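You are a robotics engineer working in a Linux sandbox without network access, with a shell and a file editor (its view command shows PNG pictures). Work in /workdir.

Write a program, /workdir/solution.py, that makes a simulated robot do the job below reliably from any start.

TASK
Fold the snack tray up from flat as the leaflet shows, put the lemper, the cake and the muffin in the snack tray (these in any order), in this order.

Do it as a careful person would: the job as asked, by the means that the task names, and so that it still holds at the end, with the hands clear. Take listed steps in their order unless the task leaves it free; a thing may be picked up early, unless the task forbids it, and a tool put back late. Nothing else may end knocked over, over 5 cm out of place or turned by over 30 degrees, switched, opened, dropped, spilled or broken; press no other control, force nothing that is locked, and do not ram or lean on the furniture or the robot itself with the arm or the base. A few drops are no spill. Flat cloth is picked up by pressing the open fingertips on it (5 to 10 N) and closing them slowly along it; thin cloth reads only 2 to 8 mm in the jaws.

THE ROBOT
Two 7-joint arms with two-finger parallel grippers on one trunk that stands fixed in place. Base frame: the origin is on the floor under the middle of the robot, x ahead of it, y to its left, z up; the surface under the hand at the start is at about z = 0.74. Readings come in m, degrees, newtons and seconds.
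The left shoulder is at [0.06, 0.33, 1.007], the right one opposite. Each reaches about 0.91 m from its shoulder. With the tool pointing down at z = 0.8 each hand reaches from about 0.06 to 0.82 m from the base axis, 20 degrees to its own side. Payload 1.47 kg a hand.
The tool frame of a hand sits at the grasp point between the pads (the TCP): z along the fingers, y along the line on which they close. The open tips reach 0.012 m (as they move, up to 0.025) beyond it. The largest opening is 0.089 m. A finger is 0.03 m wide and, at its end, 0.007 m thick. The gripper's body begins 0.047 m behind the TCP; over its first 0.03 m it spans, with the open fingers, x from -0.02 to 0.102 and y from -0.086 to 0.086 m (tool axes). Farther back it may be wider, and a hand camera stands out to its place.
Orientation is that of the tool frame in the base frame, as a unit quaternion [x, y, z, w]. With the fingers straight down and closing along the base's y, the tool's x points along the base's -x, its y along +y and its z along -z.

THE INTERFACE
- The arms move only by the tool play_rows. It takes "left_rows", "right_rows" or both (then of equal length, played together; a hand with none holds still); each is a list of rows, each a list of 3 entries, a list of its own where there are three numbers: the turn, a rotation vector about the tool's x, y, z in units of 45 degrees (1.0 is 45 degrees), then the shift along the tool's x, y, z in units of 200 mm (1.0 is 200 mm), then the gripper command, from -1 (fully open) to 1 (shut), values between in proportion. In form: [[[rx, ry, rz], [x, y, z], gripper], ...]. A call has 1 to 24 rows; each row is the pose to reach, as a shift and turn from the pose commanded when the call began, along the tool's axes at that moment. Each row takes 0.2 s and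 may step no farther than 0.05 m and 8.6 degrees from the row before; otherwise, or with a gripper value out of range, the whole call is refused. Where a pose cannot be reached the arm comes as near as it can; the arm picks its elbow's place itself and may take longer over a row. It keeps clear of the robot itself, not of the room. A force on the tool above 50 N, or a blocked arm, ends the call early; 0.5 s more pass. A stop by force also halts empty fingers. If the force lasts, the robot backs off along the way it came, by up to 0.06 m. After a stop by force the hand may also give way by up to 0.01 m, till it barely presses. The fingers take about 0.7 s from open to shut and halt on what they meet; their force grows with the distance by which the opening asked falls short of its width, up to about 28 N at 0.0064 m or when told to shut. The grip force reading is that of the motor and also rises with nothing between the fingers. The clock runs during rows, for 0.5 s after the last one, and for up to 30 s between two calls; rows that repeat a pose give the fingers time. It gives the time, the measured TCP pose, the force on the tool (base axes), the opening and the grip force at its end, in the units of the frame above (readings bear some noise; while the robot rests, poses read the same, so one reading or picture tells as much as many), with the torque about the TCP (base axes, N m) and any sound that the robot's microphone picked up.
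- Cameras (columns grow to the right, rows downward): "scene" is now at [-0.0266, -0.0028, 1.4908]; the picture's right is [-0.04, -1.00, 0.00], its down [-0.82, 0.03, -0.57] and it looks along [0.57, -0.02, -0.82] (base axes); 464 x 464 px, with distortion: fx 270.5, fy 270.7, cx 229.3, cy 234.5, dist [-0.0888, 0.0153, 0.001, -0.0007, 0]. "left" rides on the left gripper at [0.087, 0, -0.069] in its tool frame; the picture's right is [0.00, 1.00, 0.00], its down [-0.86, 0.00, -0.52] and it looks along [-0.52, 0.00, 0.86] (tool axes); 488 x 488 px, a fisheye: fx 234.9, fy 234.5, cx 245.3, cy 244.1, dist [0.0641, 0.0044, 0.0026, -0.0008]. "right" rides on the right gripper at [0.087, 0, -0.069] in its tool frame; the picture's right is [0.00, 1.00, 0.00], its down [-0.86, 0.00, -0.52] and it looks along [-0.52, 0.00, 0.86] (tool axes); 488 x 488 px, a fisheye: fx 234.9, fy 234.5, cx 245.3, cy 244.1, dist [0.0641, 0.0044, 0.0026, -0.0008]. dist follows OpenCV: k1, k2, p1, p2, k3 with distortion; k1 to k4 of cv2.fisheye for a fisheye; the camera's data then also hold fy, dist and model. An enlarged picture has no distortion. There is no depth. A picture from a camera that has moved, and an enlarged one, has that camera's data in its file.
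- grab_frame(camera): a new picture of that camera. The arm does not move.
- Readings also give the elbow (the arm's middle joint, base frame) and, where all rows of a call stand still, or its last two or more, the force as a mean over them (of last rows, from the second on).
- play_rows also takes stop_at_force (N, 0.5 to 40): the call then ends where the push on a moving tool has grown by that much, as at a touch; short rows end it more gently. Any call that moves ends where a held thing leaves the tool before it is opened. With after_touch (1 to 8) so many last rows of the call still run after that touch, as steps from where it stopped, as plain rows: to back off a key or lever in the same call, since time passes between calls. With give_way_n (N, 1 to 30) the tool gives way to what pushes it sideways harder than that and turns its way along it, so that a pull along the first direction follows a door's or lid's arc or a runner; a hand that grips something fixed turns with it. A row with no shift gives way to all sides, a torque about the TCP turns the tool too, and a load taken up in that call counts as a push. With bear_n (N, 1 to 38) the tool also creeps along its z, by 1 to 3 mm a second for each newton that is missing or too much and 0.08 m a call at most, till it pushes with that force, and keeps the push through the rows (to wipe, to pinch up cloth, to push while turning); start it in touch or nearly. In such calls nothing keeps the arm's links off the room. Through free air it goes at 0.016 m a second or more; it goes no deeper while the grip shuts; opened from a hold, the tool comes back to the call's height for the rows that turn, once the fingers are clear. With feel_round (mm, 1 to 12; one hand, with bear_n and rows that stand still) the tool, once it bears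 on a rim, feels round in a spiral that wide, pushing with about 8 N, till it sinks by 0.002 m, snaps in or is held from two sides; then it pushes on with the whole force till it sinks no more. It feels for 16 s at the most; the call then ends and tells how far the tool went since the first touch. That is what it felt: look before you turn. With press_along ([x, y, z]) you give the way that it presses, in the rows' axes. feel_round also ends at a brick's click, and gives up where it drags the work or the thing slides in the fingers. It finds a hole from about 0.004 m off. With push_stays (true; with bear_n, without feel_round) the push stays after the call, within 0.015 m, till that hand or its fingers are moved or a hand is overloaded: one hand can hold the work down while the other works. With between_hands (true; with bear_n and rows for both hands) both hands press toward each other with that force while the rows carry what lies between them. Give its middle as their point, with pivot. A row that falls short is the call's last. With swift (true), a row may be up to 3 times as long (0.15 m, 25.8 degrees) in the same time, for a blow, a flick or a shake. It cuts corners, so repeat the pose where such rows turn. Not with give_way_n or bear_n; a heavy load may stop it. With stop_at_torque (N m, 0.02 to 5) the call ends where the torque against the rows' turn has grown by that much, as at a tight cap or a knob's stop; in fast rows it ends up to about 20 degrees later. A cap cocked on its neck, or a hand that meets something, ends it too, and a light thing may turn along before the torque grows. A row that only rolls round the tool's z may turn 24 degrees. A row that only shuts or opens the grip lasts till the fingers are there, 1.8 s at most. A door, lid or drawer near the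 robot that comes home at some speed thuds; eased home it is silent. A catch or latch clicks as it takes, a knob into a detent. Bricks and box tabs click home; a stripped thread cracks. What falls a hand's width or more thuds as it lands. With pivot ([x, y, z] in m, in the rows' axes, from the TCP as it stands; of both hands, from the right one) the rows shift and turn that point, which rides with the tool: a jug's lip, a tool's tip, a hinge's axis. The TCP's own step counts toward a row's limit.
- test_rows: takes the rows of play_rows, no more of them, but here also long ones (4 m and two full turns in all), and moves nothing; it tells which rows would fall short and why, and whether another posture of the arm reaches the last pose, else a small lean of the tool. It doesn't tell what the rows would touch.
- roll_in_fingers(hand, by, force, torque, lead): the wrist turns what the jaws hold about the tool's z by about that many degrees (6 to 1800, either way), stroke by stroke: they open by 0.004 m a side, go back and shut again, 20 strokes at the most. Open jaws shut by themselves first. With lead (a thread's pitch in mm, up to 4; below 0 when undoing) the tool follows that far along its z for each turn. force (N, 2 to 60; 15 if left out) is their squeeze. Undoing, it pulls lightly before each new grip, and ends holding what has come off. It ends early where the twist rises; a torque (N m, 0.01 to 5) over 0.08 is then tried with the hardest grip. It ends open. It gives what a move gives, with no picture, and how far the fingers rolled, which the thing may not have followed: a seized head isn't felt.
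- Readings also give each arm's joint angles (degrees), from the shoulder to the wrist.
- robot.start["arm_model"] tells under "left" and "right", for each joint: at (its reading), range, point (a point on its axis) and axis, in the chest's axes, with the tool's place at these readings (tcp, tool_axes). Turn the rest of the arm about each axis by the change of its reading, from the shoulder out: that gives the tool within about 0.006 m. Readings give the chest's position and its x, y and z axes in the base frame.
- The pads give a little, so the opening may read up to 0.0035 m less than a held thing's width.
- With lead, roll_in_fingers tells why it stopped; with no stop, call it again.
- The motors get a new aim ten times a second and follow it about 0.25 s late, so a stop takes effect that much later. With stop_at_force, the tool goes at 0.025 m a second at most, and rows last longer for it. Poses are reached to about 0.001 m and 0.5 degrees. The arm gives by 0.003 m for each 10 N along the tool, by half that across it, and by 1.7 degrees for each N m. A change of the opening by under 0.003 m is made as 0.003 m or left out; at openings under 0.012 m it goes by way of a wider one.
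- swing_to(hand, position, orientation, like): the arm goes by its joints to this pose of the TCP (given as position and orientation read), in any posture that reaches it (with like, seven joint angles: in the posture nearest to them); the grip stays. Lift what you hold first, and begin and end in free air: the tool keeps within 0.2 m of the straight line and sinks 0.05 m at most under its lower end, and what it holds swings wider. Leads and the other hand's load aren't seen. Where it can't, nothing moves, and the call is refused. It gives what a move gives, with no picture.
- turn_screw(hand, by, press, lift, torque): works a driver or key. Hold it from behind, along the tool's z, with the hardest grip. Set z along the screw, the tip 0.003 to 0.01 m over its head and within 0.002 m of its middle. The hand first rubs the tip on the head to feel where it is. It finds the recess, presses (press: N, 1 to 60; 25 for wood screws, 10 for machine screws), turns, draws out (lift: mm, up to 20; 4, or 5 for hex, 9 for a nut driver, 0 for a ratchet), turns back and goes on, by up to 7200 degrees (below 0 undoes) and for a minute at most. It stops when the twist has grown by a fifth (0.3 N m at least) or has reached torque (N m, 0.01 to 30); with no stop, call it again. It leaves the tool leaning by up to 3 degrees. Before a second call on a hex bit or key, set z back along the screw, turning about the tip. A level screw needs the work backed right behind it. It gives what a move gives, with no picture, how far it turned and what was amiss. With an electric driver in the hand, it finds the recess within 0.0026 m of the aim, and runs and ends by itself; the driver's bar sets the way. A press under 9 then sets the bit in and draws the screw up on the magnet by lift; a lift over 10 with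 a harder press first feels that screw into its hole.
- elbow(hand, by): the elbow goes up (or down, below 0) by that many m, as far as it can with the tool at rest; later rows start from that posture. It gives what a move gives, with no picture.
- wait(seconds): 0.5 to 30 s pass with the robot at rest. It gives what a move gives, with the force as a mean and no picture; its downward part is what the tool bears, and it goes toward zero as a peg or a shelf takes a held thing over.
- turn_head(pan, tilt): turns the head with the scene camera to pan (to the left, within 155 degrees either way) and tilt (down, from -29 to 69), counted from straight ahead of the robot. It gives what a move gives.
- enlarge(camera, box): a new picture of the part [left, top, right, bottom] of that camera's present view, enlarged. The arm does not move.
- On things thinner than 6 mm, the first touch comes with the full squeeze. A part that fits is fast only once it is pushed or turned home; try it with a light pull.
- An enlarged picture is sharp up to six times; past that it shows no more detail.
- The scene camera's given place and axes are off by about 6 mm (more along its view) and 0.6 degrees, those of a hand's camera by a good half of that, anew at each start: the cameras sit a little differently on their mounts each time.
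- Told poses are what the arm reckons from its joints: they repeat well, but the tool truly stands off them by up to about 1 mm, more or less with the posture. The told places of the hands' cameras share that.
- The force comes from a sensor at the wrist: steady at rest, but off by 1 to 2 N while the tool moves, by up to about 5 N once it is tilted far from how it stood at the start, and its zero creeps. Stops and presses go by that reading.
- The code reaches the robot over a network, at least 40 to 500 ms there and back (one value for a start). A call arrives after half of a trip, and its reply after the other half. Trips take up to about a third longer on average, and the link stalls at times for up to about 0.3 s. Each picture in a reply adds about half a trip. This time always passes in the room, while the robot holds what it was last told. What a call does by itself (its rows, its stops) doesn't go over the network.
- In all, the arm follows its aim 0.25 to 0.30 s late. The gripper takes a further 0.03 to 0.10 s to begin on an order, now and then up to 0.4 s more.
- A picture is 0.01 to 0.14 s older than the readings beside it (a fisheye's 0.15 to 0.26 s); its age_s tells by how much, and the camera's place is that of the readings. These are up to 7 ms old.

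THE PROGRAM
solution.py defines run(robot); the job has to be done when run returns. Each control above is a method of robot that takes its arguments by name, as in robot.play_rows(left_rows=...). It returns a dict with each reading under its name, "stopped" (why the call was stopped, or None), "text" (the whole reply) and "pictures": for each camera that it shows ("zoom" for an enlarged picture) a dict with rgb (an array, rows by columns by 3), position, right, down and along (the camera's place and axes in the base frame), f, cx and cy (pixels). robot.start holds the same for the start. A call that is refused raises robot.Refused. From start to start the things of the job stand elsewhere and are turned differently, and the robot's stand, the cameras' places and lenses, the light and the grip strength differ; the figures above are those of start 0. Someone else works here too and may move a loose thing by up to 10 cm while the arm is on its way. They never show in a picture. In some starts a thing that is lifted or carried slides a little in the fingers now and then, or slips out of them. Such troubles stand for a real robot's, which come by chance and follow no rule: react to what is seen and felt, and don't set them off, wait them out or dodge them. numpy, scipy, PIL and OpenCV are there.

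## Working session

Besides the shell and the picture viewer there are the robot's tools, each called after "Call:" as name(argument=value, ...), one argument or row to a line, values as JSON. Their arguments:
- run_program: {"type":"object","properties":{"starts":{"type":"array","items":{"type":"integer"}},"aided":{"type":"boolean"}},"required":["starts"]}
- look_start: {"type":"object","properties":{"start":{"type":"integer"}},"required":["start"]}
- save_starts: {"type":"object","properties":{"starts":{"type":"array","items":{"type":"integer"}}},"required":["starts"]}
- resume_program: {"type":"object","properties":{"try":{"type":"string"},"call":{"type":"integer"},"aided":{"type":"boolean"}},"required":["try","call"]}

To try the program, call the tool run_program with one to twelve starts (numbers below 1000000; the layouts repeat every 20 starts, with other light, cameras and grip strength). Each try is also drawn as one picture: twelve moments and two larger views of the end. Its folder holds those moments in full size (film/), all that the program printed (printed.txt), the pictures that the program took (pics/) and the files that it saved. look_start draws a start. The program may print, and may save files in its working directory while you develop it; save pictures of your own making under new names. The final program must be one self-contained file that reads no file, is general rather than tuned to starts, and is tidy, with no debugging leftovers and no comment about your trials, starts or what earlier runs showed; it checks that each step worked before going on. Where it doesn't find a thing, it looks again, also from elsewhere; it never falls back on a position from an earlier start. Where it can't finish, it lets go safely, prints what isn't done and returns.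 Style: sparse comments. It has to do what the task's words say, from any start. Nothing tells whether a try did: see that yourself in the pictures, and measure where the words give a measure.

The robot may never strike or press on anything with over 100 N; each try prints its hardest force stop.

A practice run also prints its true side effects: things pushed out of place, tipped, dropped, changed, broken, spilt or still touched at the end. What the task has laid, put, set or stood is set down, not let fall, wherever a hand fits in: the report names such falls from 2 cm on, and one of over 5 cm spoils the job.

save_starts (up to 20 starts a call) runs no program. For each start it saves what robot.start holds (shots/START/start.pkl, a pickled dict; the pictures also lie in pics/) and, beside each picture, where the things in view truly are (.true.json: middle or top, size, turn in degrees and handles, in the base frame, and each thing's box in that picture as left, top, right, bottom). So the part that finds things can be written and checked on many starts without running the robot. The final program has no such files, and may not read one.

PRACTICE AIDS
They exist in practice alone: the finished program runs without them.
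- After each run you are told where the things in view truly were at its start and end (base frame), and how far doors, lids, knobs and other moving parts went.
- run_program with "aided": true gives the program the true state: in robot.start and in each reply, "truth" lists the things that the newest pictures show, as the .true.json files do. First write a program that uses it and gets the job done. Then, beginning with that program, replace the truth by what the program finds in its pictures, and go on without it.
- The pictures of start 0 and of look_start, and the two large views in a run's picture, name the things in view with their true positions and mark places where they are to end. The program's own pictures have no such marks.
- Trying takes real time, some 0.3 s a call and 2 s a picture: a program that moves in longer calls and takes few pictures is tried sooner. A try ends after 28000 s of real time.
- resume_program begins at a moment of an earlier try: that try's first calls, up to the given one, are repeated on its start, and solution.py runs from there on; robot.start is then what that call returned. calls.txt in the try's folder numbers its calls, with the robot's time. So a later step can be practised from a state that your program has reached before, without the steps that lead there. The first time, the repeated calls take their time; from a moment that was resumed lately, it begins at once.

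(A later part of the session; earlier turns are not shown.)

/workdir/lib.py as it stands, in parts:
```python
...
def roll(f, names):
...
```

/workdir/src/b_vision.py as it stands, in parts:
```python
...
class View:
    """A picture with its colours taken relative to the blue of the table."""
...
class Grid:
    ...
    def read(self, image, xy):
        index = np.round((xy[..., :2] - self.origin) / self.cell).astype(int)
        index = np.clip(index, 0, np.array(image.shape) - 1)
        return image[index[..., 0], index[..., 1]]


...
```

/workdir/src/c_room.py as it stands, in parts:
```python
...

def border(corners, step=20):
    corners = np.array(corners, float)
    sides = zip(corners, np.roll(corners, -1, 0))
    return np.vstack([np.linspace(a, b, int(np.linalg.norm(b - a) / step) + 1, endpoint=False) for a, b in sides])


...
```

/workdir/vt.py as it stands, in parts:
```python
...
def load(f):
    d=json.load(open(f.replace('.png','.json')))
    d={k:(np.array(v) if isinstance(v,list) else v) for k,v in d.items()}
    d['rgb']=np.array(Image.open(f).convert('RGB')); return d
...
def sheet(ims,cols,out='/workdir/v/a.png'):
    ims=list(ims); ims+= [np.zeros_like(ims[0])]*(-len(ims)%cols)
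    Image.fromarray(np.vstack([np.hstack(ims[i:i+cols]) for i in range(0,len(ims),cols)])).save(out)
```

View /workdir/v/a.png

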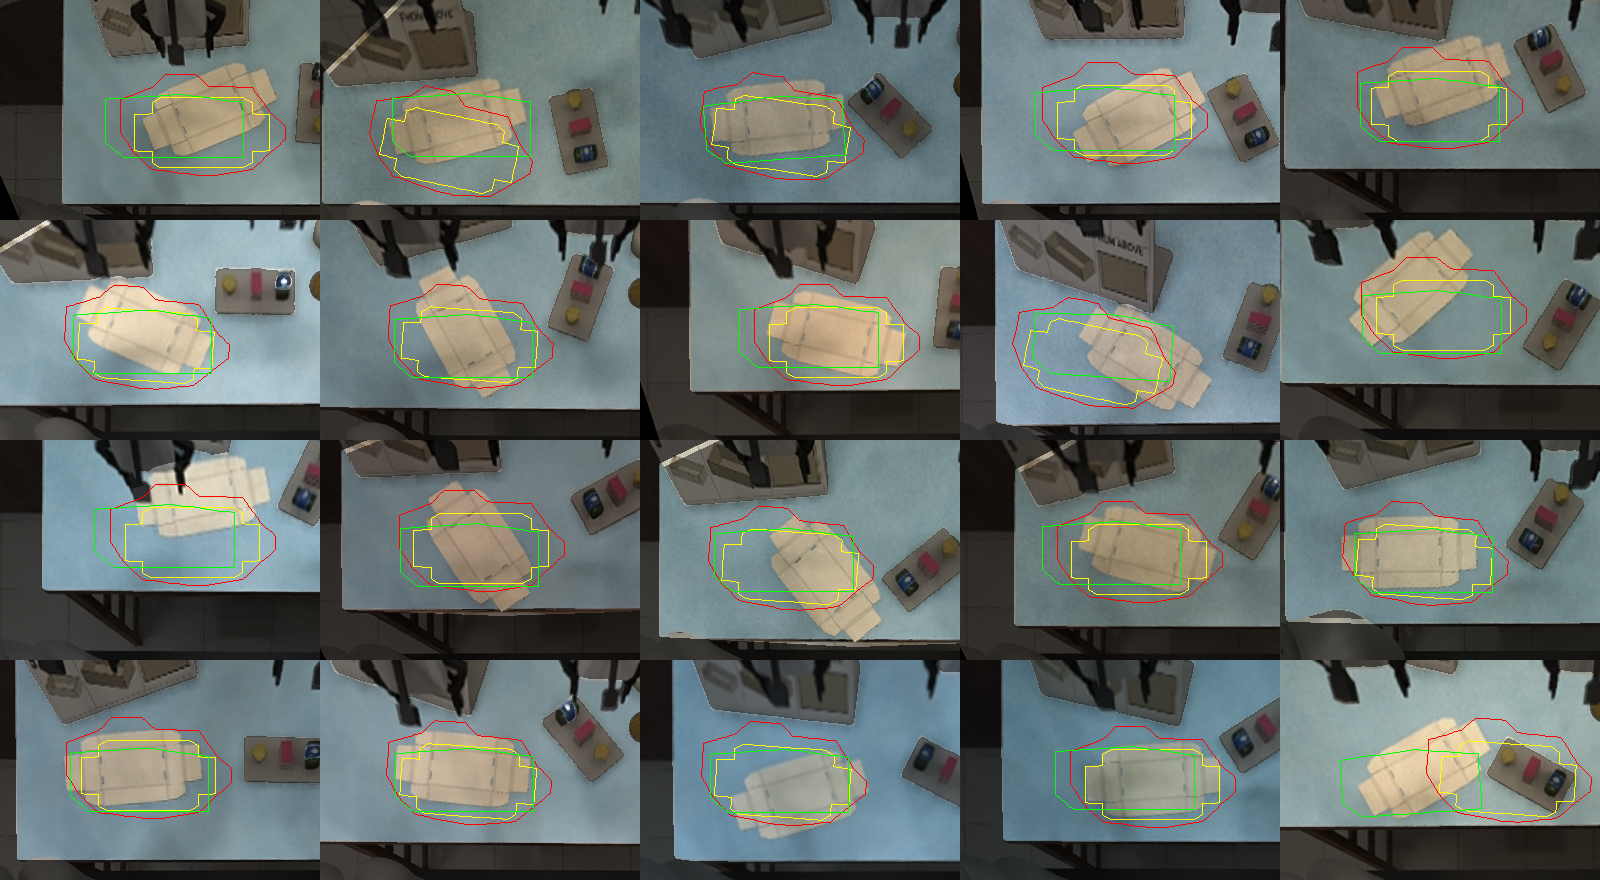

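```bash
cd /workdir; python3 - <<'EOF'
s=open('src/c_room.py').read()
s=s.replace("""def border(corners, step=20):
    corners = np.array(corners, float)
    sides = zip(corners, np.roll(corners, -1, 0))
    return np.vstack([np.linspace(a, b, int(np.linalg.norm(b - a) / step) + 1, endpoint=False) for a, b in sides])
""","""def area(corners):
    \"\"\"Points on the border of a shape and inside it.\"\"\"
    corners = np.array(corners, float)
    sides = zip(corners, np.roll(corners, -1, 0))
    rim = np.vstack([np.linspace(a, b, int(np.linalg.norm(b - a) / 20) + 1, endpoint=False) for a, b in sides])
    return np.vstack([rim, rim[::2] * 0.7, rim[::4] * 0.35])
""").replace('border(','area(')
open('src/c_room.py','w').write(s)
EOF
ls runs/040*/pics/*.png | xargs -n1 basename | tr '\n' ' '; cat > t.py <<'EOF'
exec(open('vt.py').read())
ims=[]
fs=[sorted(glob.glob('runs/040_start18/pics/*right.png'))[i] for i in(0,4)]+['runs/039_start18/pics/033_right.png','runs/039_start18/pics/050_right.png']
for f in fs:
    v=View(load(f)); c=v.colour[120:400,60:420]
    ims.append(v.pic['rgb'][120:400,60:420])
    a,g,l=np.moveaxis(c,-1,0); m=np.zeros(c.shape,np.uint8)+60
    m[(g<-0.16)&(a<-0.3)&(l>-1.4)]=(255,0,128); m[(a<-0.68)&(g>0.03)&(l>-1.1)]=(255,255,0); m[(g>0.02)&(l<-0.7)&(a>-0.68)&(a<0.1)]=(0,200,0); m[a>0.25]=(0,0,255)
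    ims.append(m)
    ims.append(cv2.applyColorMap(np.clip(128+g*500,0,255).astype(np.uint8),cv2.COLORMAP_JET)[...,::-1])
    ims.append(cv2.applyColorMap(np.clip(200+l*100,0,255).astype(np.uint8),cv2.COLORMAP_JET)[...,::-1])
sheet(ims,4)
EOF
python3 t.py
```

```text
007_right.png 008_right.png 010_right.png 012_right.png 014_right.png 016_right.png 018_right.png 
```

View /workdir/v/a.png

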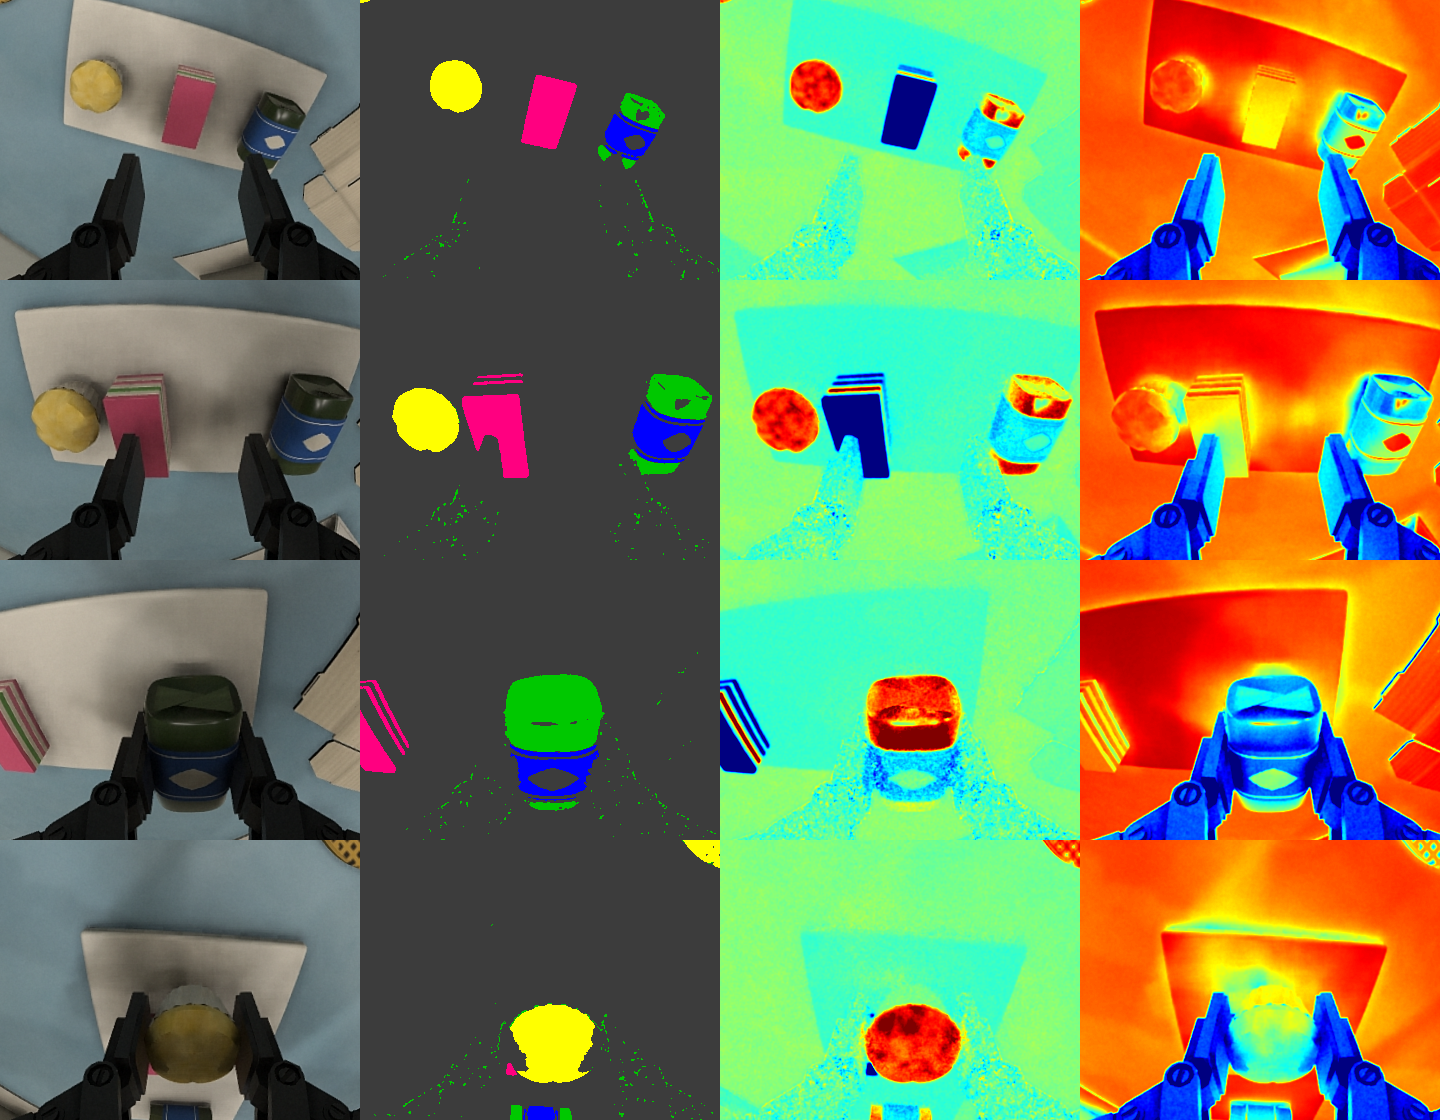

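```bash
cd /workdir && ls -la . src runs | head -120 && cat src/a_base.py
```

```text
.:
total 100
drwxr-xr-x  8 agent agent  4096 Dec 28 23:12 .
drwxr-xr-x 22 root  root   4096 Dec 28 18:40 ..
-rw-r--r--  1 agent agent  1307 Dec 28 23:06 e.py
-rw-r--r--  1 agent agent 20544 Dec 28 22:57 lib.py
-rw-r--r--  1 agent agent   380 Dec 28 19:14 mont.py
drwxr-xr-x  2 agent agent  4096 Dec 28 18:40 pics
drwxr-xr-x 43 agent agent  4096 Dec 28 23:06 runs
drwxr-xr-x 22 agent agent  4096 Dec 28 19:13 shots
-rw-r--r--  1 agent agent 21851 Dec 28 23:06 solution.py
drwxr-xr-x  2 agent agent  4096 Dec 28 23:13 src
drwxr-xr-x  3 agent agent  4096 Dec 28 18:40 start0
-rw-r--r--  1 agent agent   758 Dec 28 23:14 t.py
-rw-r--r--  1 agent agent   651 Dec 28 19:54 tools.py
drwxr-xr-x  2 agent agent  4096 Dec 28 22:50 v
-rw-r--r--  1 agent agent  1276 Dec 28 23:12 vt.py

runs:
total 172
drwxr-xr-x 43 agent agent 4096 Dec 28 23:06 .
drwxr-xr-x  8 agent agent 4096 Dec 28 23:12 ..
drwxr-xr-x  4 agent agent 4096 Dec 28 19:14 002_start14
drwxr-xr-x  4 agent agent 4096 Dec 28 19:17 003_start14
drwxr-xr-x  4 agent agent 4096 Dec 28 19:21 004_start18
drwxr-xr-x  4 agent agent 4096 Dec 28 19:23 005_start18
drwxr-xr-x  4 agent agent 4096 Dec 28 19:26 006_start18
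drwxr-xr-x  4 agent agent 4096 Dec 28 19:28 007_start18
drwxr-xr-x  4 agent agent 4096 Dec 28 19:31 008_start18
drwxr-xr-x  4 agent agent 4096 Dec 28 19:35 009_start18
drwxr-xr-x  4 agent agent 4096 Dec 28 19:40 010_start18
drwxr-xr-x  4 agent agent 4096 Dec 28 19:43 011_start18
drwxr-xr-x  4 agent agent 4096 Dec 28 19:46 012_start18
drwxr-xr-x  3 agent agent 4096 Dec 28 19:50 013_start18
drwxr-xr-x  4 agent agent 4096 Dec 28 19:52 014_start18
drwxr-xr-x  4 agent agent 4096 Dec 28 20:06 015_start18
drwxr-xr-x  4 agent agent 4096 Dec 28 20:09 016_start18
drwxr-xr-x  4 agent agent 4096 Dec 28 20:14 017_start18
drwxr-xr-x  3 agent agent 4096 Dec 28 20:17 018_start18
drwxr-xr-x  4 agent agent 4096 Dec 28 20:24 019_start18
drwxr-xr-x  3 agent agent 4096 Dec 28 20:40 020_start18
drwxr-xr-x  3 agent agent 4096 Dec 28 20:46 021_start18
drwxr-xr-x  4 agent agent 4096 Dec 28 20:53 022_start18
drwxr-xr-x  4 agent agent 4096 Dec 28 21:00 023_start18
drwxr-xr-x  4 agent agent 4096 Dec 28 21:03 024_start18
drwxr-xr-x  4 agent agent 4096 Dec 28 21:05 025_start18
drwxr-xr-x  4 agent agent 4096 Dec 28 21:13 026_start18
drwxr-xr-x  4 agent agent 4096 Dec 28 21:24 027_start18
drwxr-xr-x  4 agent agent 4096 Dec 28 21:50 028_start18
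drwxr-xr-x  4 agent agent 4096 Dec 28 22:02 029_start18
drwxr-xr-x  4 agent agent 4096 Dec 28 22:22 030_start18
drwxr-xr-x  4 agent agent 4096 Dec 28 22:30 031_start18
drwxr-xr-x  4 agent agent 4096 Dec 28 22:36 032_start18
drwxr-xr-x  4 agent agent 4096 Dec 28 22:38 033_start18
drwxr-xr-x  4 agent agent 4096 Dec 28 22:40 034_start18
drwxr-xr-x  4 agent agent 4096 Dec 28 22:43 035_start18
drwxr-xr-x  4 agent agent 4096 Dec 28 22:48 036_start18
drwxr-xr-x  4 agent agent 4096 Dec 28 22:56 037_start18
drwxr-xr-x  3 agent agent 4096 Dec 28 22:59 038_start18
drwxr-xr-x  4 agent agent 4096 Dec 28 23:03 039_start18
drwxr-xr-x  4 agent agent 4096 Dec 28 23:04 040_start18
drwxr-xr-x  4 agent agent 4096 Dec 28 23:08 041_start6
drwxr-xr-x  4 agent agent 4096 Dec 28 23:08 041_start9

src:
total 36
drwxr-xr-x 2 agent agent  4096 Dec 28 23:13 .
drwxr-xr-x 8 agent agent  4096 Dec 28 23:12 ..
-rw-r--r-- 1 agent agent  1860 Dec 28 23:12 a_base.py
-rw-r--r-- 1 agent agent 12661 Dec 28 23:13 b_vision.py
-rw-r--r-- 1 agent agent  5195 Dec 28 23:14 c_room.py
"""Fold the snack tray up from its flat blank, then put the lemper, the cake and the muffin in it.

Tray axes: u runs along the tray toward the robot's left, v across it toward the robot.
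"""
import re

import cv2
import numpy as np
from scipy.optimize import least_squares
from scipy.spatial.transform import Rotation as Rot

TABLE = 0.74
MM = 0.001
UP = np.array([0.0, 0.0, 1.0])
HANDS = ('left', 'right')
SIDE = {'left': 1, 'right': -1}
OTHER = {'left': 'right', 'right': 'left'}
NEAR, FAR = 1, -1


class Trouble(Exception):
    """A step did not go as planned."""


def unit(v):
    v = np.asarray(v, float)
    return v / np.linalg.norm(v)


def heading(deg):
    return np.array([np.cos(np.radians(deg)), np.sin(np.radians(deg)), 0.0])


def polar(r, deg):
    return r * heading(deg)[:2]


def rotation(axis, deg):
    return Rot.from_rotvec(unit(axis) * deg, degrees=True).as_matrix()


def angle_between(R, S):
    return np.degrees(Rot.from_matrix(R.T @ S).magnitude())


class Place:
    """Position and heading of a thing on the table; called with millimetres along its own axes."""

    def __init__(self, x, y, yaw):
        self.xyw = np.array([x, y, yaw], float)
        self.centre = np.array([x, y, TABLE])
        self.yaw, self.u, self.v = yaw, heading(yaw), heading(yaw + 90)

    def __call__(self, u, v, z=0.0):
        return self.centre + (self.u * u + self.v * v + UP * z) * MM

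    def points(self, local):
        return self.centre + np.asarray(local) @ np.array([self.u, self.v, UP])[:np.shape(local)[-1]] * MM

    def local(self, p):
        return (np.asarray(p) - self.centre) @ np.array([self.u, self.v, UP]).T / MM

    def gap(self, other):
        """How far the middle or an end of the tray lies off its place in `other`, in metres."""
        return max(np.linalg.norm(self(u, 0) - other(u, 0)) for u in (-100, 100))
```

```bash
cd /workdir && cat src/b_vision.py
```

```text
# ---------------------------------------------------------------- pictures

class View:
    """A picture with its colours taken relative to the blue of the table."""

    def __init__(self, pic, mount=np.zeros(6)):
        self.pic = pic
        self.given = np.array([pic['right'], pic['down'], pic['along']], float).T
        self.position, self.axes = self.mounted(mount)
        rgb = cv2.GaussianBlur(pic['rgb'].astype(np.float32), (0, 0), 0.7)
        log = np.log(rgb + 8)
        colour = np.dstack([log[..., 2] - log[..., 0], log[..., 1] - (log[..., 0] + log[..., 2]) / 2, log.mean(2)])
        lit = colour[colour[..., 2] > np.log(50)]
        bluest = np.percentile(lit[:, 0], 90)
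        self.colour = colour - np.median(lit[np.abs(lit[:, 0] - bluest) < 0.1], 0)

    def mounted(self, mount):
        """The camera's place and axes, corrected by a shift (mm) and turn (degrees) in its own axes."""
        turn = Rot.from_rotvec(mount[3:], degrees=True).as_matrix()
        return np.asarray(self.pic['position']) + self.given @ mount[:3] * MM, self.given @ turn

    def pixels(self, points):
        pic = self.pic
        x, y, z = np.moveaxis((points - self.position) @ self.axes, -1, 0)
        r = np.hypot(x, y) + 1e-12
        t = np.arctan2(r, z)
        if pic.get('model') == 'fisheye':
            k = pic['dist']
            scale = t * (1 + k[0] * t**2 + k[1] * t**4 + k[2] * t**6 + k[3] * t**8) / r
            a, b = x * scale, y * scale
        else:
            k1, k2, p1, p2, k3 = pic.get('dist', np.zeros(5))
            a, b = x / z, y / z
            q = a * a + b * b
            scale = 1 + k1 * q + k2 * q**2 + k3 * q**3
            a, b = (a * scale + 2 * p1 * a * b + p2 * (q + 2 * a * a),
                    b * scale + p1 * (q + 2 * b * b) + 2 * p2 * a * b)
        out = np.stack([pic['cx'] + pic['f'] * a, pic['cy'] + pic.get('fy', pic['f']) * b], -1)
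        return np.where((t < 1.05)[..., None], out, -99).astype(np.float32)

    def sample(self, xy, z=TABLE):
        """Blueness, greenness and brightness at an array of points of a level plane; dark if unseen."""
        q = self.pixels(np.dstack([xy, np.full(xy.shape[:2], z)]))
        return np.moveaxis(cv2.remap(self.colour, q[..., 0], q[..., 1], cv2.INTER_LINEAR,
                                     borderValue=(-0.25, 0, -9)), -1, 0)

    def cast(self, points, z=TABLE):
        """Where the camera sees these points against a level plane."""
        return hit(self.position, points - self.position, z)


def hit(origin, rays, z=TABLE):
    return origin[:2] + rays[..., :2] * (z - origin[2]) / np.minimum(rays[..., 2:], -1e-3)


def is_table(blue, green, light):
    return (blue > -0.17) & (blue < 0.2) & (np.abs(green) < 0.07) & (light > -1.0)


def is_card(blue, green, light):
    return (blue < -0.27) & (blue > -0.65) & (np.abs(green) < 0.09) & (light > -1.2)


class Grid:
    """Square cells on the table round a point; rows run along x, columns along y."""

    def __init__(self, centre, half, cell):
        self.cell, self.origin = cell, np.asarray(centre)[:2] - half
        steps = [np.arange(int(2 * h / cell) + 1) * cell for h in np.broadcast_to(half, 2)]
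        self.xy = self.origin + np.dstack(np.meshgrid(*steps, indexing='ij'))

    def paint(self, outlines):
        mask = np.zeros(self.xy.shape[:2], np.uint8)
        for outline in outlines:
            corners = np.round((outline - self.origin) / self.cell * 16).astype(np.int32)[:, ::-1]
            cv2.fillConvexPoly(mask, cv2.convexHull(np.ascontiguousarray(corners)), 1, shift=4)
        return mask

    def read(self, image, xy):
        index = np.round((xy[..., :2] - self.origin) / self.cell).astype(int)
        index = np.clip(index, 0, np.array(image.shape) - 1)
        return image[index[..., 0], index[..., 1]]


def disc(radius):
    return cv2.getStructuringElement(cv2.MORPH_ELLIPSE, (2 * radius + 1,) * 2)


# ---------------------------------------------------------------- the tray's shape

# Millimetres. Creases are named ('wall', side), ('ear', end, side) and ('outer' | 'top' | 'inner', end).
CARD = 3.0
WALL_CREASE, WALL_HEIGHT, EAR_CREASE, END_CREASE = 56.5, 47.5, 94.5, 98.5
EAR_OUTLINE = [(0, 3.2), (49, 3.2), (52.5, 6.5), (52.5, 30), (28, 44.5), (0, 45.5)]
END_PANELS = [('outer', 48.0, 57.5, 57.5), ('top', 6.5, 54.0, 53.5), ('inner', 45.3, 53.5, 50.8)]
FLAT = {}


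def panels(angles):
    """Corners of the card's panels in the tray's axes, for crease angles in degrees (0 if not given)."""
    def slab(origin, a, b, outline):
        mid = origin + np.array(outline) @ np.array([a, b])
        half = np.cross(a, b) * CARD / 2
        return np.vstack([mid + half, mid - half])

    def turned(a, b, crease):
        cos, sin = polar(1, angles.get(crease, 0))
        return a * cos + b * sin, b * cos - a * sin

    def oblong(a, b0, b1):
        return [(-a, b0), (a, b0), (a, b1), (-a, b1)]

    U, V, Z = np.eye(3)
    middle = Z * CARD / 2
    out = [slab(middle, U, V, oblong(END_CREASE, -WALL_CREASE, WALL_CREASE))]
    for side in (NEAR, FAR):
        origin = middle + V * side * WALL_CREASE
        rise, inward = turned(V * side, Z, ('wall', side))
        out.append(slab(origin, U, rise, oblong(EAR_CREASE, 0, WALL_HEIGHT)))
        for end in (1, -1):
            along = turned(U * end, inward, ('ear', end, side))[0]
            out.append(slab(origin + U * end * EAR_CREASE, along, rise, EAR_OUTLINE))
    for end in (1, -1):
        origin, along, inward = middle + U * end * END_CREASE, U * end, Z
        for name, length, root, tip in END_PANELS:
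            along, inward = turned(along, inward, (name, end))
            out.append(slab(origin, along, V, [(0, -root), (0, root), (length, tip), (length, -tip)]))
            origin = origin + along * length
    return out


def outlines(view, place, angles):
    return [view.cast(place.points(corners)) for corners in panels(angles)]


def card_map(view, grid):
    colour = view.sample(grid.xy)
    return is_card(*colour).astype(np.float32) - is_table(*colour)


def search_tray(view, guess, angles, reach, turns):
    """The best match of the tray's outline within `reach` of the guess, and its score (2 at best)."""
    cell, half = 3 * MM, 0.27
    grid, patch = Grid(guess.centre, np.add(reach, half), cell), Grid(guess.centre, half, cell)
    seen = card_map(view, grid)
    best = (-9, guess)
    for turn in turns:
        inside = patch.paint(outlines(view, Place(*guess.xyw + (0, 0, turn)), angles))
        around = cv2.dilate(inside, disc(5)) - inside
        within = inside - cv2.erode(inside, disc(10))
        template = within / within.sum() - around / around.sum()
        scores = cv2.matchTemplate(seen, template.astype(np.float32), cv2.TM_CCORR)
        i, j = np.unravel_index(scores.argmax(), scores.shape)
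        if scores[i, j] > best[0]:
            xy = guess.centre[:2] + grid.xy[i, j] - patch.origin
            best = (scores[i, j], Place(*xy, guess.yaw + turn))
    return best[1], best[0]


def best_shape(view, place, shapes):
    """Of several sets of crease angles, the first that explains the picture about as well as any."""
    grid = Grid(place.centre, 0.27, 1.5 * MM)
    seen = card_map(view, grid)
    scores = np.array([(seen * grid.paint(outlines(view, place, shape))).sum() for shape in shapes])
    return shapes[np.argmax(scores > scores.max() - 25)]


class Edges:
    """Points on the expected outline of the tray, matched to card-to-table edges in one view."""

    def __init__(self, view, place, angles, reach):
        self.view = view
        shapes = outlines(view, place, angles)
        first = np.cumsum([0] + [len(shape) for shape in shapes])
        corners = np.vstack(shapes)
        samples = []
        for shape, offset in zip(shapes, first):
            hull = cv2.convexHull((shape / MM).astype(np.float32), returnPoints=False).ravel() + offset
            for i, j in zip(hull, np.roll(hull, -1)):
                n = int(np.linalg.norm(corners[j] - corners[i]) / 0.004)
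                samples += [(i, j, (k + 0.5) / n) for k in range(n)]
        i, j, t = np.array(samples).T
        i, j, t = i.astype(int), j.astype(int), t[:, None]
        along = corners[j] - corners[i]
        points = corners[i] + along * t
        normal = along[:, ::-1] * (1, -1) / np.linalg.norm(along, axis=1, keepdims=True)

        grid = Grid(place.centre, 0.3, MM)
        covered = grid.paint(shapes)
        exposed = sum(grid.read(covered, points + normal * d) for d in (0.002, 0.005)) == 0

        # Steps along each normal are about half a pixel long.
        pixel = [view.pixels(np.c_[points + normal * d, np.full(len(points), TABLE)]) for d in (0, MM)]
        step = np.clip(0.5 * MM / (np.linalg.norm(pixel[1] - pixel[0], axis=1) + 1e-6), 0.2 * MM, 2 * MM)
        span = 5
        offsets = np.arange(-45, 46) * step[:, None]
        colour = view.sample(points[:, None] + normal[:, None] * offsets[..., None])
        table, card = is_table(*colour), is_card(*colour)
        rise = np.clip(colour[0], -0.5, 0.05)
        rise = np.roll(rise, -2, 1) + np.roll(rise, -1, 1) - np.roll(rise, 1, 1) - np.roll(rise, 2, 1)
        likely = np.roll(table, -span, 1) & np.roll(card, span, 1) & (np.abs(offsets) < reach + step[:, None])
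        likely[:, :span] = likely[:, -span:] = False
        k = np.where(likely, rise * (1 - 0.3 * np.abs(offsets) / reach), -9).argmax(1).clip(1, 89)
        rows = np.arange(len(k))
        a, b, c = (rise[rows, k + d] for d in (-1, 0, 1))
        offset = offsets[rows, k] + step * np.clip((a - c) / 2 / np.minimum(a - 2 * b + c, -1e-3), -1, 1)
        found = exposed & likely[rows, k] & (b > 0.2)
        visible = (table | card)[:, 45 - span] & (table | card)[:, 45 + span]
        self.expected = (exposed & (visible | found)).sum()

        self.i, self.j, self.t, self.normal = i[found], j[found], t[found], normal[found]
        self.sigma = 0.3 * MM + step[found]
        seen = np.c_[points + normal * offset[:, None], np.full(len(points), TABLE)][found]
        self.rays = (seen - view.position) @ view.axes

    def misfit(self, corners, position, axes):
        points = corners[self.i] * (1 - self.t) + corners[self.j] * self.t
        off = hit(position, points - position) - hit(position, self.rays @ axes.T)
        return (off * self.normal).sum(1) / self.sigma


def robust(misfit):
    return misfit / (1 + misfit**2) ** 0.3


def agreement(edges, misfit):
    return (np.abs(misfit) < 2).sum() / max(sum(e.expected for e in edges), 60)


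def fit_tray(view, place, angles, slack):
    """Refine the tray's place and the creases named in `slack` (how far each may be off, in degrees).

    Returns the place, the angles and the share of the visible outline that agrees with them."""
    names = list(slack)
    start = np.r_[place.xyw, [angles.get(name, 0) for name in names]]
    spread = np.r_[0.02, 0.02, 10, list(slack.values())]

    def unpack(x):
        values = start + x * spread
        return Place(*values[:3]), {**angles, **dict(zip(names, values[3:]))}

    def misfit(x):
        place, angles = unpack(x)
        return edges.misfit(place.points(np.vstack(panels(angles))), view.position, view.axes)

    x = np.zeros(len(start))
    for reach in (0.012, 0.006, 0.003):
        edges = Edges(view, *unpack(x), reach)
        x = least_squares(lambda x: np.r_[robust(misfit(x) * 0.003 / reach), x * 2], x, max_nfev=12).x
    return *unpack(x), agreement([edges], misfit(x))


def fit_mounts(pictures, place):
    """From several pictures (hand, picture) of the flat blank: its place, both cameras' mount errors, the agreement."""
    corners = np.vstack(panels(FLAT))
    spread = np.r_[0.02, 0.02, 10, ([3.0] * 3 + [0.35] * 3) * 2]
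    start = np.r_[place.xyw, np.zeros(12)]
    views = [View(pic) for _, pic in pictures]

    def unpack(x):
        values = start + x * spread
        return Place(*values[:3]), {'left': values[3:9], 'right': values[9:]}

    def misfit(x):
        place, mounts = unpack(x)
        return np.concatenate([e.misfit(place.points(corners), *e.view.mounted(mounts[hand]))
                               for e, (hand, _) in zip(edges, pictures)])

    x = np.zeros(15)
    for reach in (0.016, 0.008, 0.004, 0.003):
        place, mounts = unpack(x)
        for view, (hand, _) in zip(views, pictures):
            view.position, view.axes = view.mounted(mounts[hand])
        edges = [Edges(view, place, FLAT, reach) for view in views]
        x = least_squares(lambda x: np.r_[robust(misfit(x) * 0.003 / reach), x * 6], x, max_nfev=15).x
    return *unpack(x), agreement(edges, misfit(x))
```

```bash
cd /workdir && cat src/c_room.py; cat vt.py
```

```text
# ---------------------------------------------------------------- room to work

def area(corners):
    """Points on the border of a shape and inside it."""
    corners = np.array(corners, float)
    sides = zip(corners, np.roll(corners, -1, 0))
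    rim = np.vstack([np.linspace(a, b, int(np.linalg.norm(b - a) / 20) + 1, endpoint=False) for a, b in sides])
    return np.vstack([rim, rim[::2] * 0.7, rim[::4] * 0.35])


class Needs:
    """What a stage of the work asks of the tray's place: bare table, and points that the hands have to reach."""

    def __init__(self, bare, reaches):
        self.bare, self.reaches = area(bare), reaches


BLANK = area([(u * end, v * end) for end in (1, -1)
                for u, v in ((202, 54), (150, 57), (150, 90), (124, 105), (-124, 105), (-150, 90), (-150, 57), (-202, 54))])
WHOLE_BLANK = Needs(
    [(-250, 20), (-205, 60), (-150, 110), (-40, 128), (10, 128), (150, 110), (205, 60), (245, 0), (245, -100),
     (150, -135), (110, -175), (20, -175), (-20, -140), (-150, -135), (-205, -60), (-250, -20)],
    [('left', (122, 115), 0.21, 0.7), ('left', (-95, -145), 0.3, 0.7),
     ('right', (-122, -115), 0.3, 0.75), ('right', (0, 0), 0.45, 0.74)])
LAST_END = Needs(
    [(-125, 75), (235, 75), (290, 30), (290, -100), (60, -115), (-125, -90)],
    [('left', (98, 0), 0.3, 0.7), ('right', (95, 145), 0.3, 0.71), ('right', (55, 0), 0.3, 0.72)])
FILLING = Needs([(-105, 65), (105, 65), (105, -80), (-105, -80)], [('right', (55, 0), 0.3, 0.72)])


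def spread_out(places, local):
    """Tray points (mm) on the table for each row of x, y, yaw."""
    cos, sin = np.cos(np.radians(places[:, 2:])), np.sin(np.radians(places[:, 2:]))
    u, v = np.array(local, float).reshape(-1, 2).T * MM
    return np.dstack([places[:, :1] + cos * u - sin * v, places[:, 1:2] + sin * u + cos * v])


def lack(margin, wanted):
    """A cost that sets in below the wanted margin and is 1 where none is left."""
    return (np.maximum(wanted - margin, 0) / wanted) ** 2


class Room:
    """How far each spot of the table is from its edge and from other things."""

    def __init__(self, view, place, angles, shoulders):
        self.grid, self.shoulders = Grid((0.5, 0.1), (0.45, 0.65), 3 * MM), shoulders
        bare = is_table(*view.sample(self.grid.xy)).astype(np.uint8)
        bare |= cv2.dilate(self.grid.paint(outlines(view, place, angles)), disc(4))
        bare = cv2.morphologyEx(bare, cv2.MORPH_CLOSE, disc(1))
        labels = cv2.connectedComponents(bare)[1]
        bare = (labels == self.grid.read(labels, place.centre)).astype(np.uint8)
        top = self.grid.paint([self.grid.xy[bare > 0]])
        self.to_edge = self.distances(top)
        self.to_things = self.distances(bare | (1 - cv2.erode(top, disc(5))))
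        self.shift = np.zeros(2)

    def distances(self, mask):
        inside, outside = (cv2.distanceTransform(m, cv2.DIST_L2, 5) for m in (mask, 1 - mask))
        return (inside - outside) * self.grid.cell

    def margin(self, distances, places, local):
        return self.grid.read(distances, spread_out(places, local) - self.shift).min(1)

    def reach_margin(self, places, hand, point, least, most):
        far = np.linalg.norm(spread_out(places, point)[:, 0] - self.shoulders[hand][:2], axis=1)
        return np.minimum(far - least, most - far)

    def cost(self, places, needs):
        """Under 0.3 is roomy, over 1 is cramped."""
        cost = lack(self.margin(self.to_things, places, needs.bare), 0.025) + ((places[:, 2] - 90) / 25) ** 2
        cost += lack(self.margin(self.to_edge, places, needs.bare), 0.015)
        return cost + sum(lack(self.reach_margin(places, *reach), 0.06) for reach in needs.reaches)

    def better_place(self, place, needs):
        """A place that suits the work clearly better than the present one, or None."""
        ranges = np.arange(0.34, 0.6, 0.008), np.arange(-0.05, 0.37, 0.008), np.arange(74, 107, 4)
        places = np.vstack([place.xyw, np.stack(np.meshgrid(*ranges), -1).reshape(-1, 3)])
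        cost = self.cost(places, needs) + np.linalg.norm(places[:, :2] - place.xyw[:2], axis=1)
        return Place(*places[cost.argmin()]) if cost[0] > cost.min() + 0.15 else None

    def route(self, start, goal, outline, grips):
        """Places from start to goal, bowed away from other things, and the least margin of the hands.

        grips lists each hand with its point on the tray."""
        t = np.linspace(0, 1, 13)[:, None]
        best = (np.inf,)
        for dx in np.arange(-4, 5) * 0.015:
            for dy in np.arange(-4, 5) * 0.015:
                places = start.xyw + (goal.xyw - start.xyw) * t + np.sin(np.pi * t) * (dx, dy, 0)
                margin = np.min([np.minimum(self.reach_margin(places, hand, point, 0.26, 0.73),
                                            self.margin(self.to_edge, places, point) - 0.015)
                                 for hand, point in grips], 0)
                cost = lack(self.margin(self.to_things, places, outline), 0.03).sum() + lack(margin, 0.04).sum()
                best = min(best, (cost + np.hypot(dx, dy), dx, dy, margin.min(), places), key=lambda b: b[0])
        return [Place(*p) for p in best[4]], best[3]


import json, glob, pickle, time, sys
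from PIL import Image
for f in ('a_base','b_vision','c_room'):
    try: exec(open(f'/workdir/src/{f}.py').read())
    except FileNotFoundError: pass
np.set_printoptions(suppress=True, precision=4, linewidth=200)
def load(f):
    d=json.load(open(f.replace('.png','.json')))
    d={k:(np.array(v) if isinstance(v,list) else v) for k,v in d.items()}
    d['rgb']=np.array(Image.open(f).convert('RGB')); return d
def truth(s):
    T={}
    for f in glob.glob(f'/workdir/shots/{s}/pics/*.true.json'):
        for t in json.load(open(f))['things']: T[t['name']]=t
    return T
def draw(view,place,angles,scale=1.0):
    im=cv2.resize(view.pic['rgb'],None,fx=scale,fy=scale,interpolation=cv2.INTER_CUBIC)
    for c in panels(angles):
        n=len(c)//2; P=place.points((c[:n]+c[n:])/2)
        P=np.vstack([np.linspace(P[i],P[(i+1)%n],8) for i in range(n)])
        q=view.pixels(P); q=(q[q[:,0]>-90]+0.5)*scale-0.5
        if len(q): cv2.polylines(im,[np.round(q*16).astype(np.int32)],False,(255,0,0),1,cv2.LINE_AA,4)
    return im
def sheet(ims,cols,out='/workdir/v/a.png'):
    ims=list(ims); ims+= [np.zeros_like(ims[0])]*(-len(ims)%cols)
    Image.fromarray(np.vstack([np.hstack(ims[i:i+cols]) for i in range(0,len(ims),cols)])).save(out)
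```

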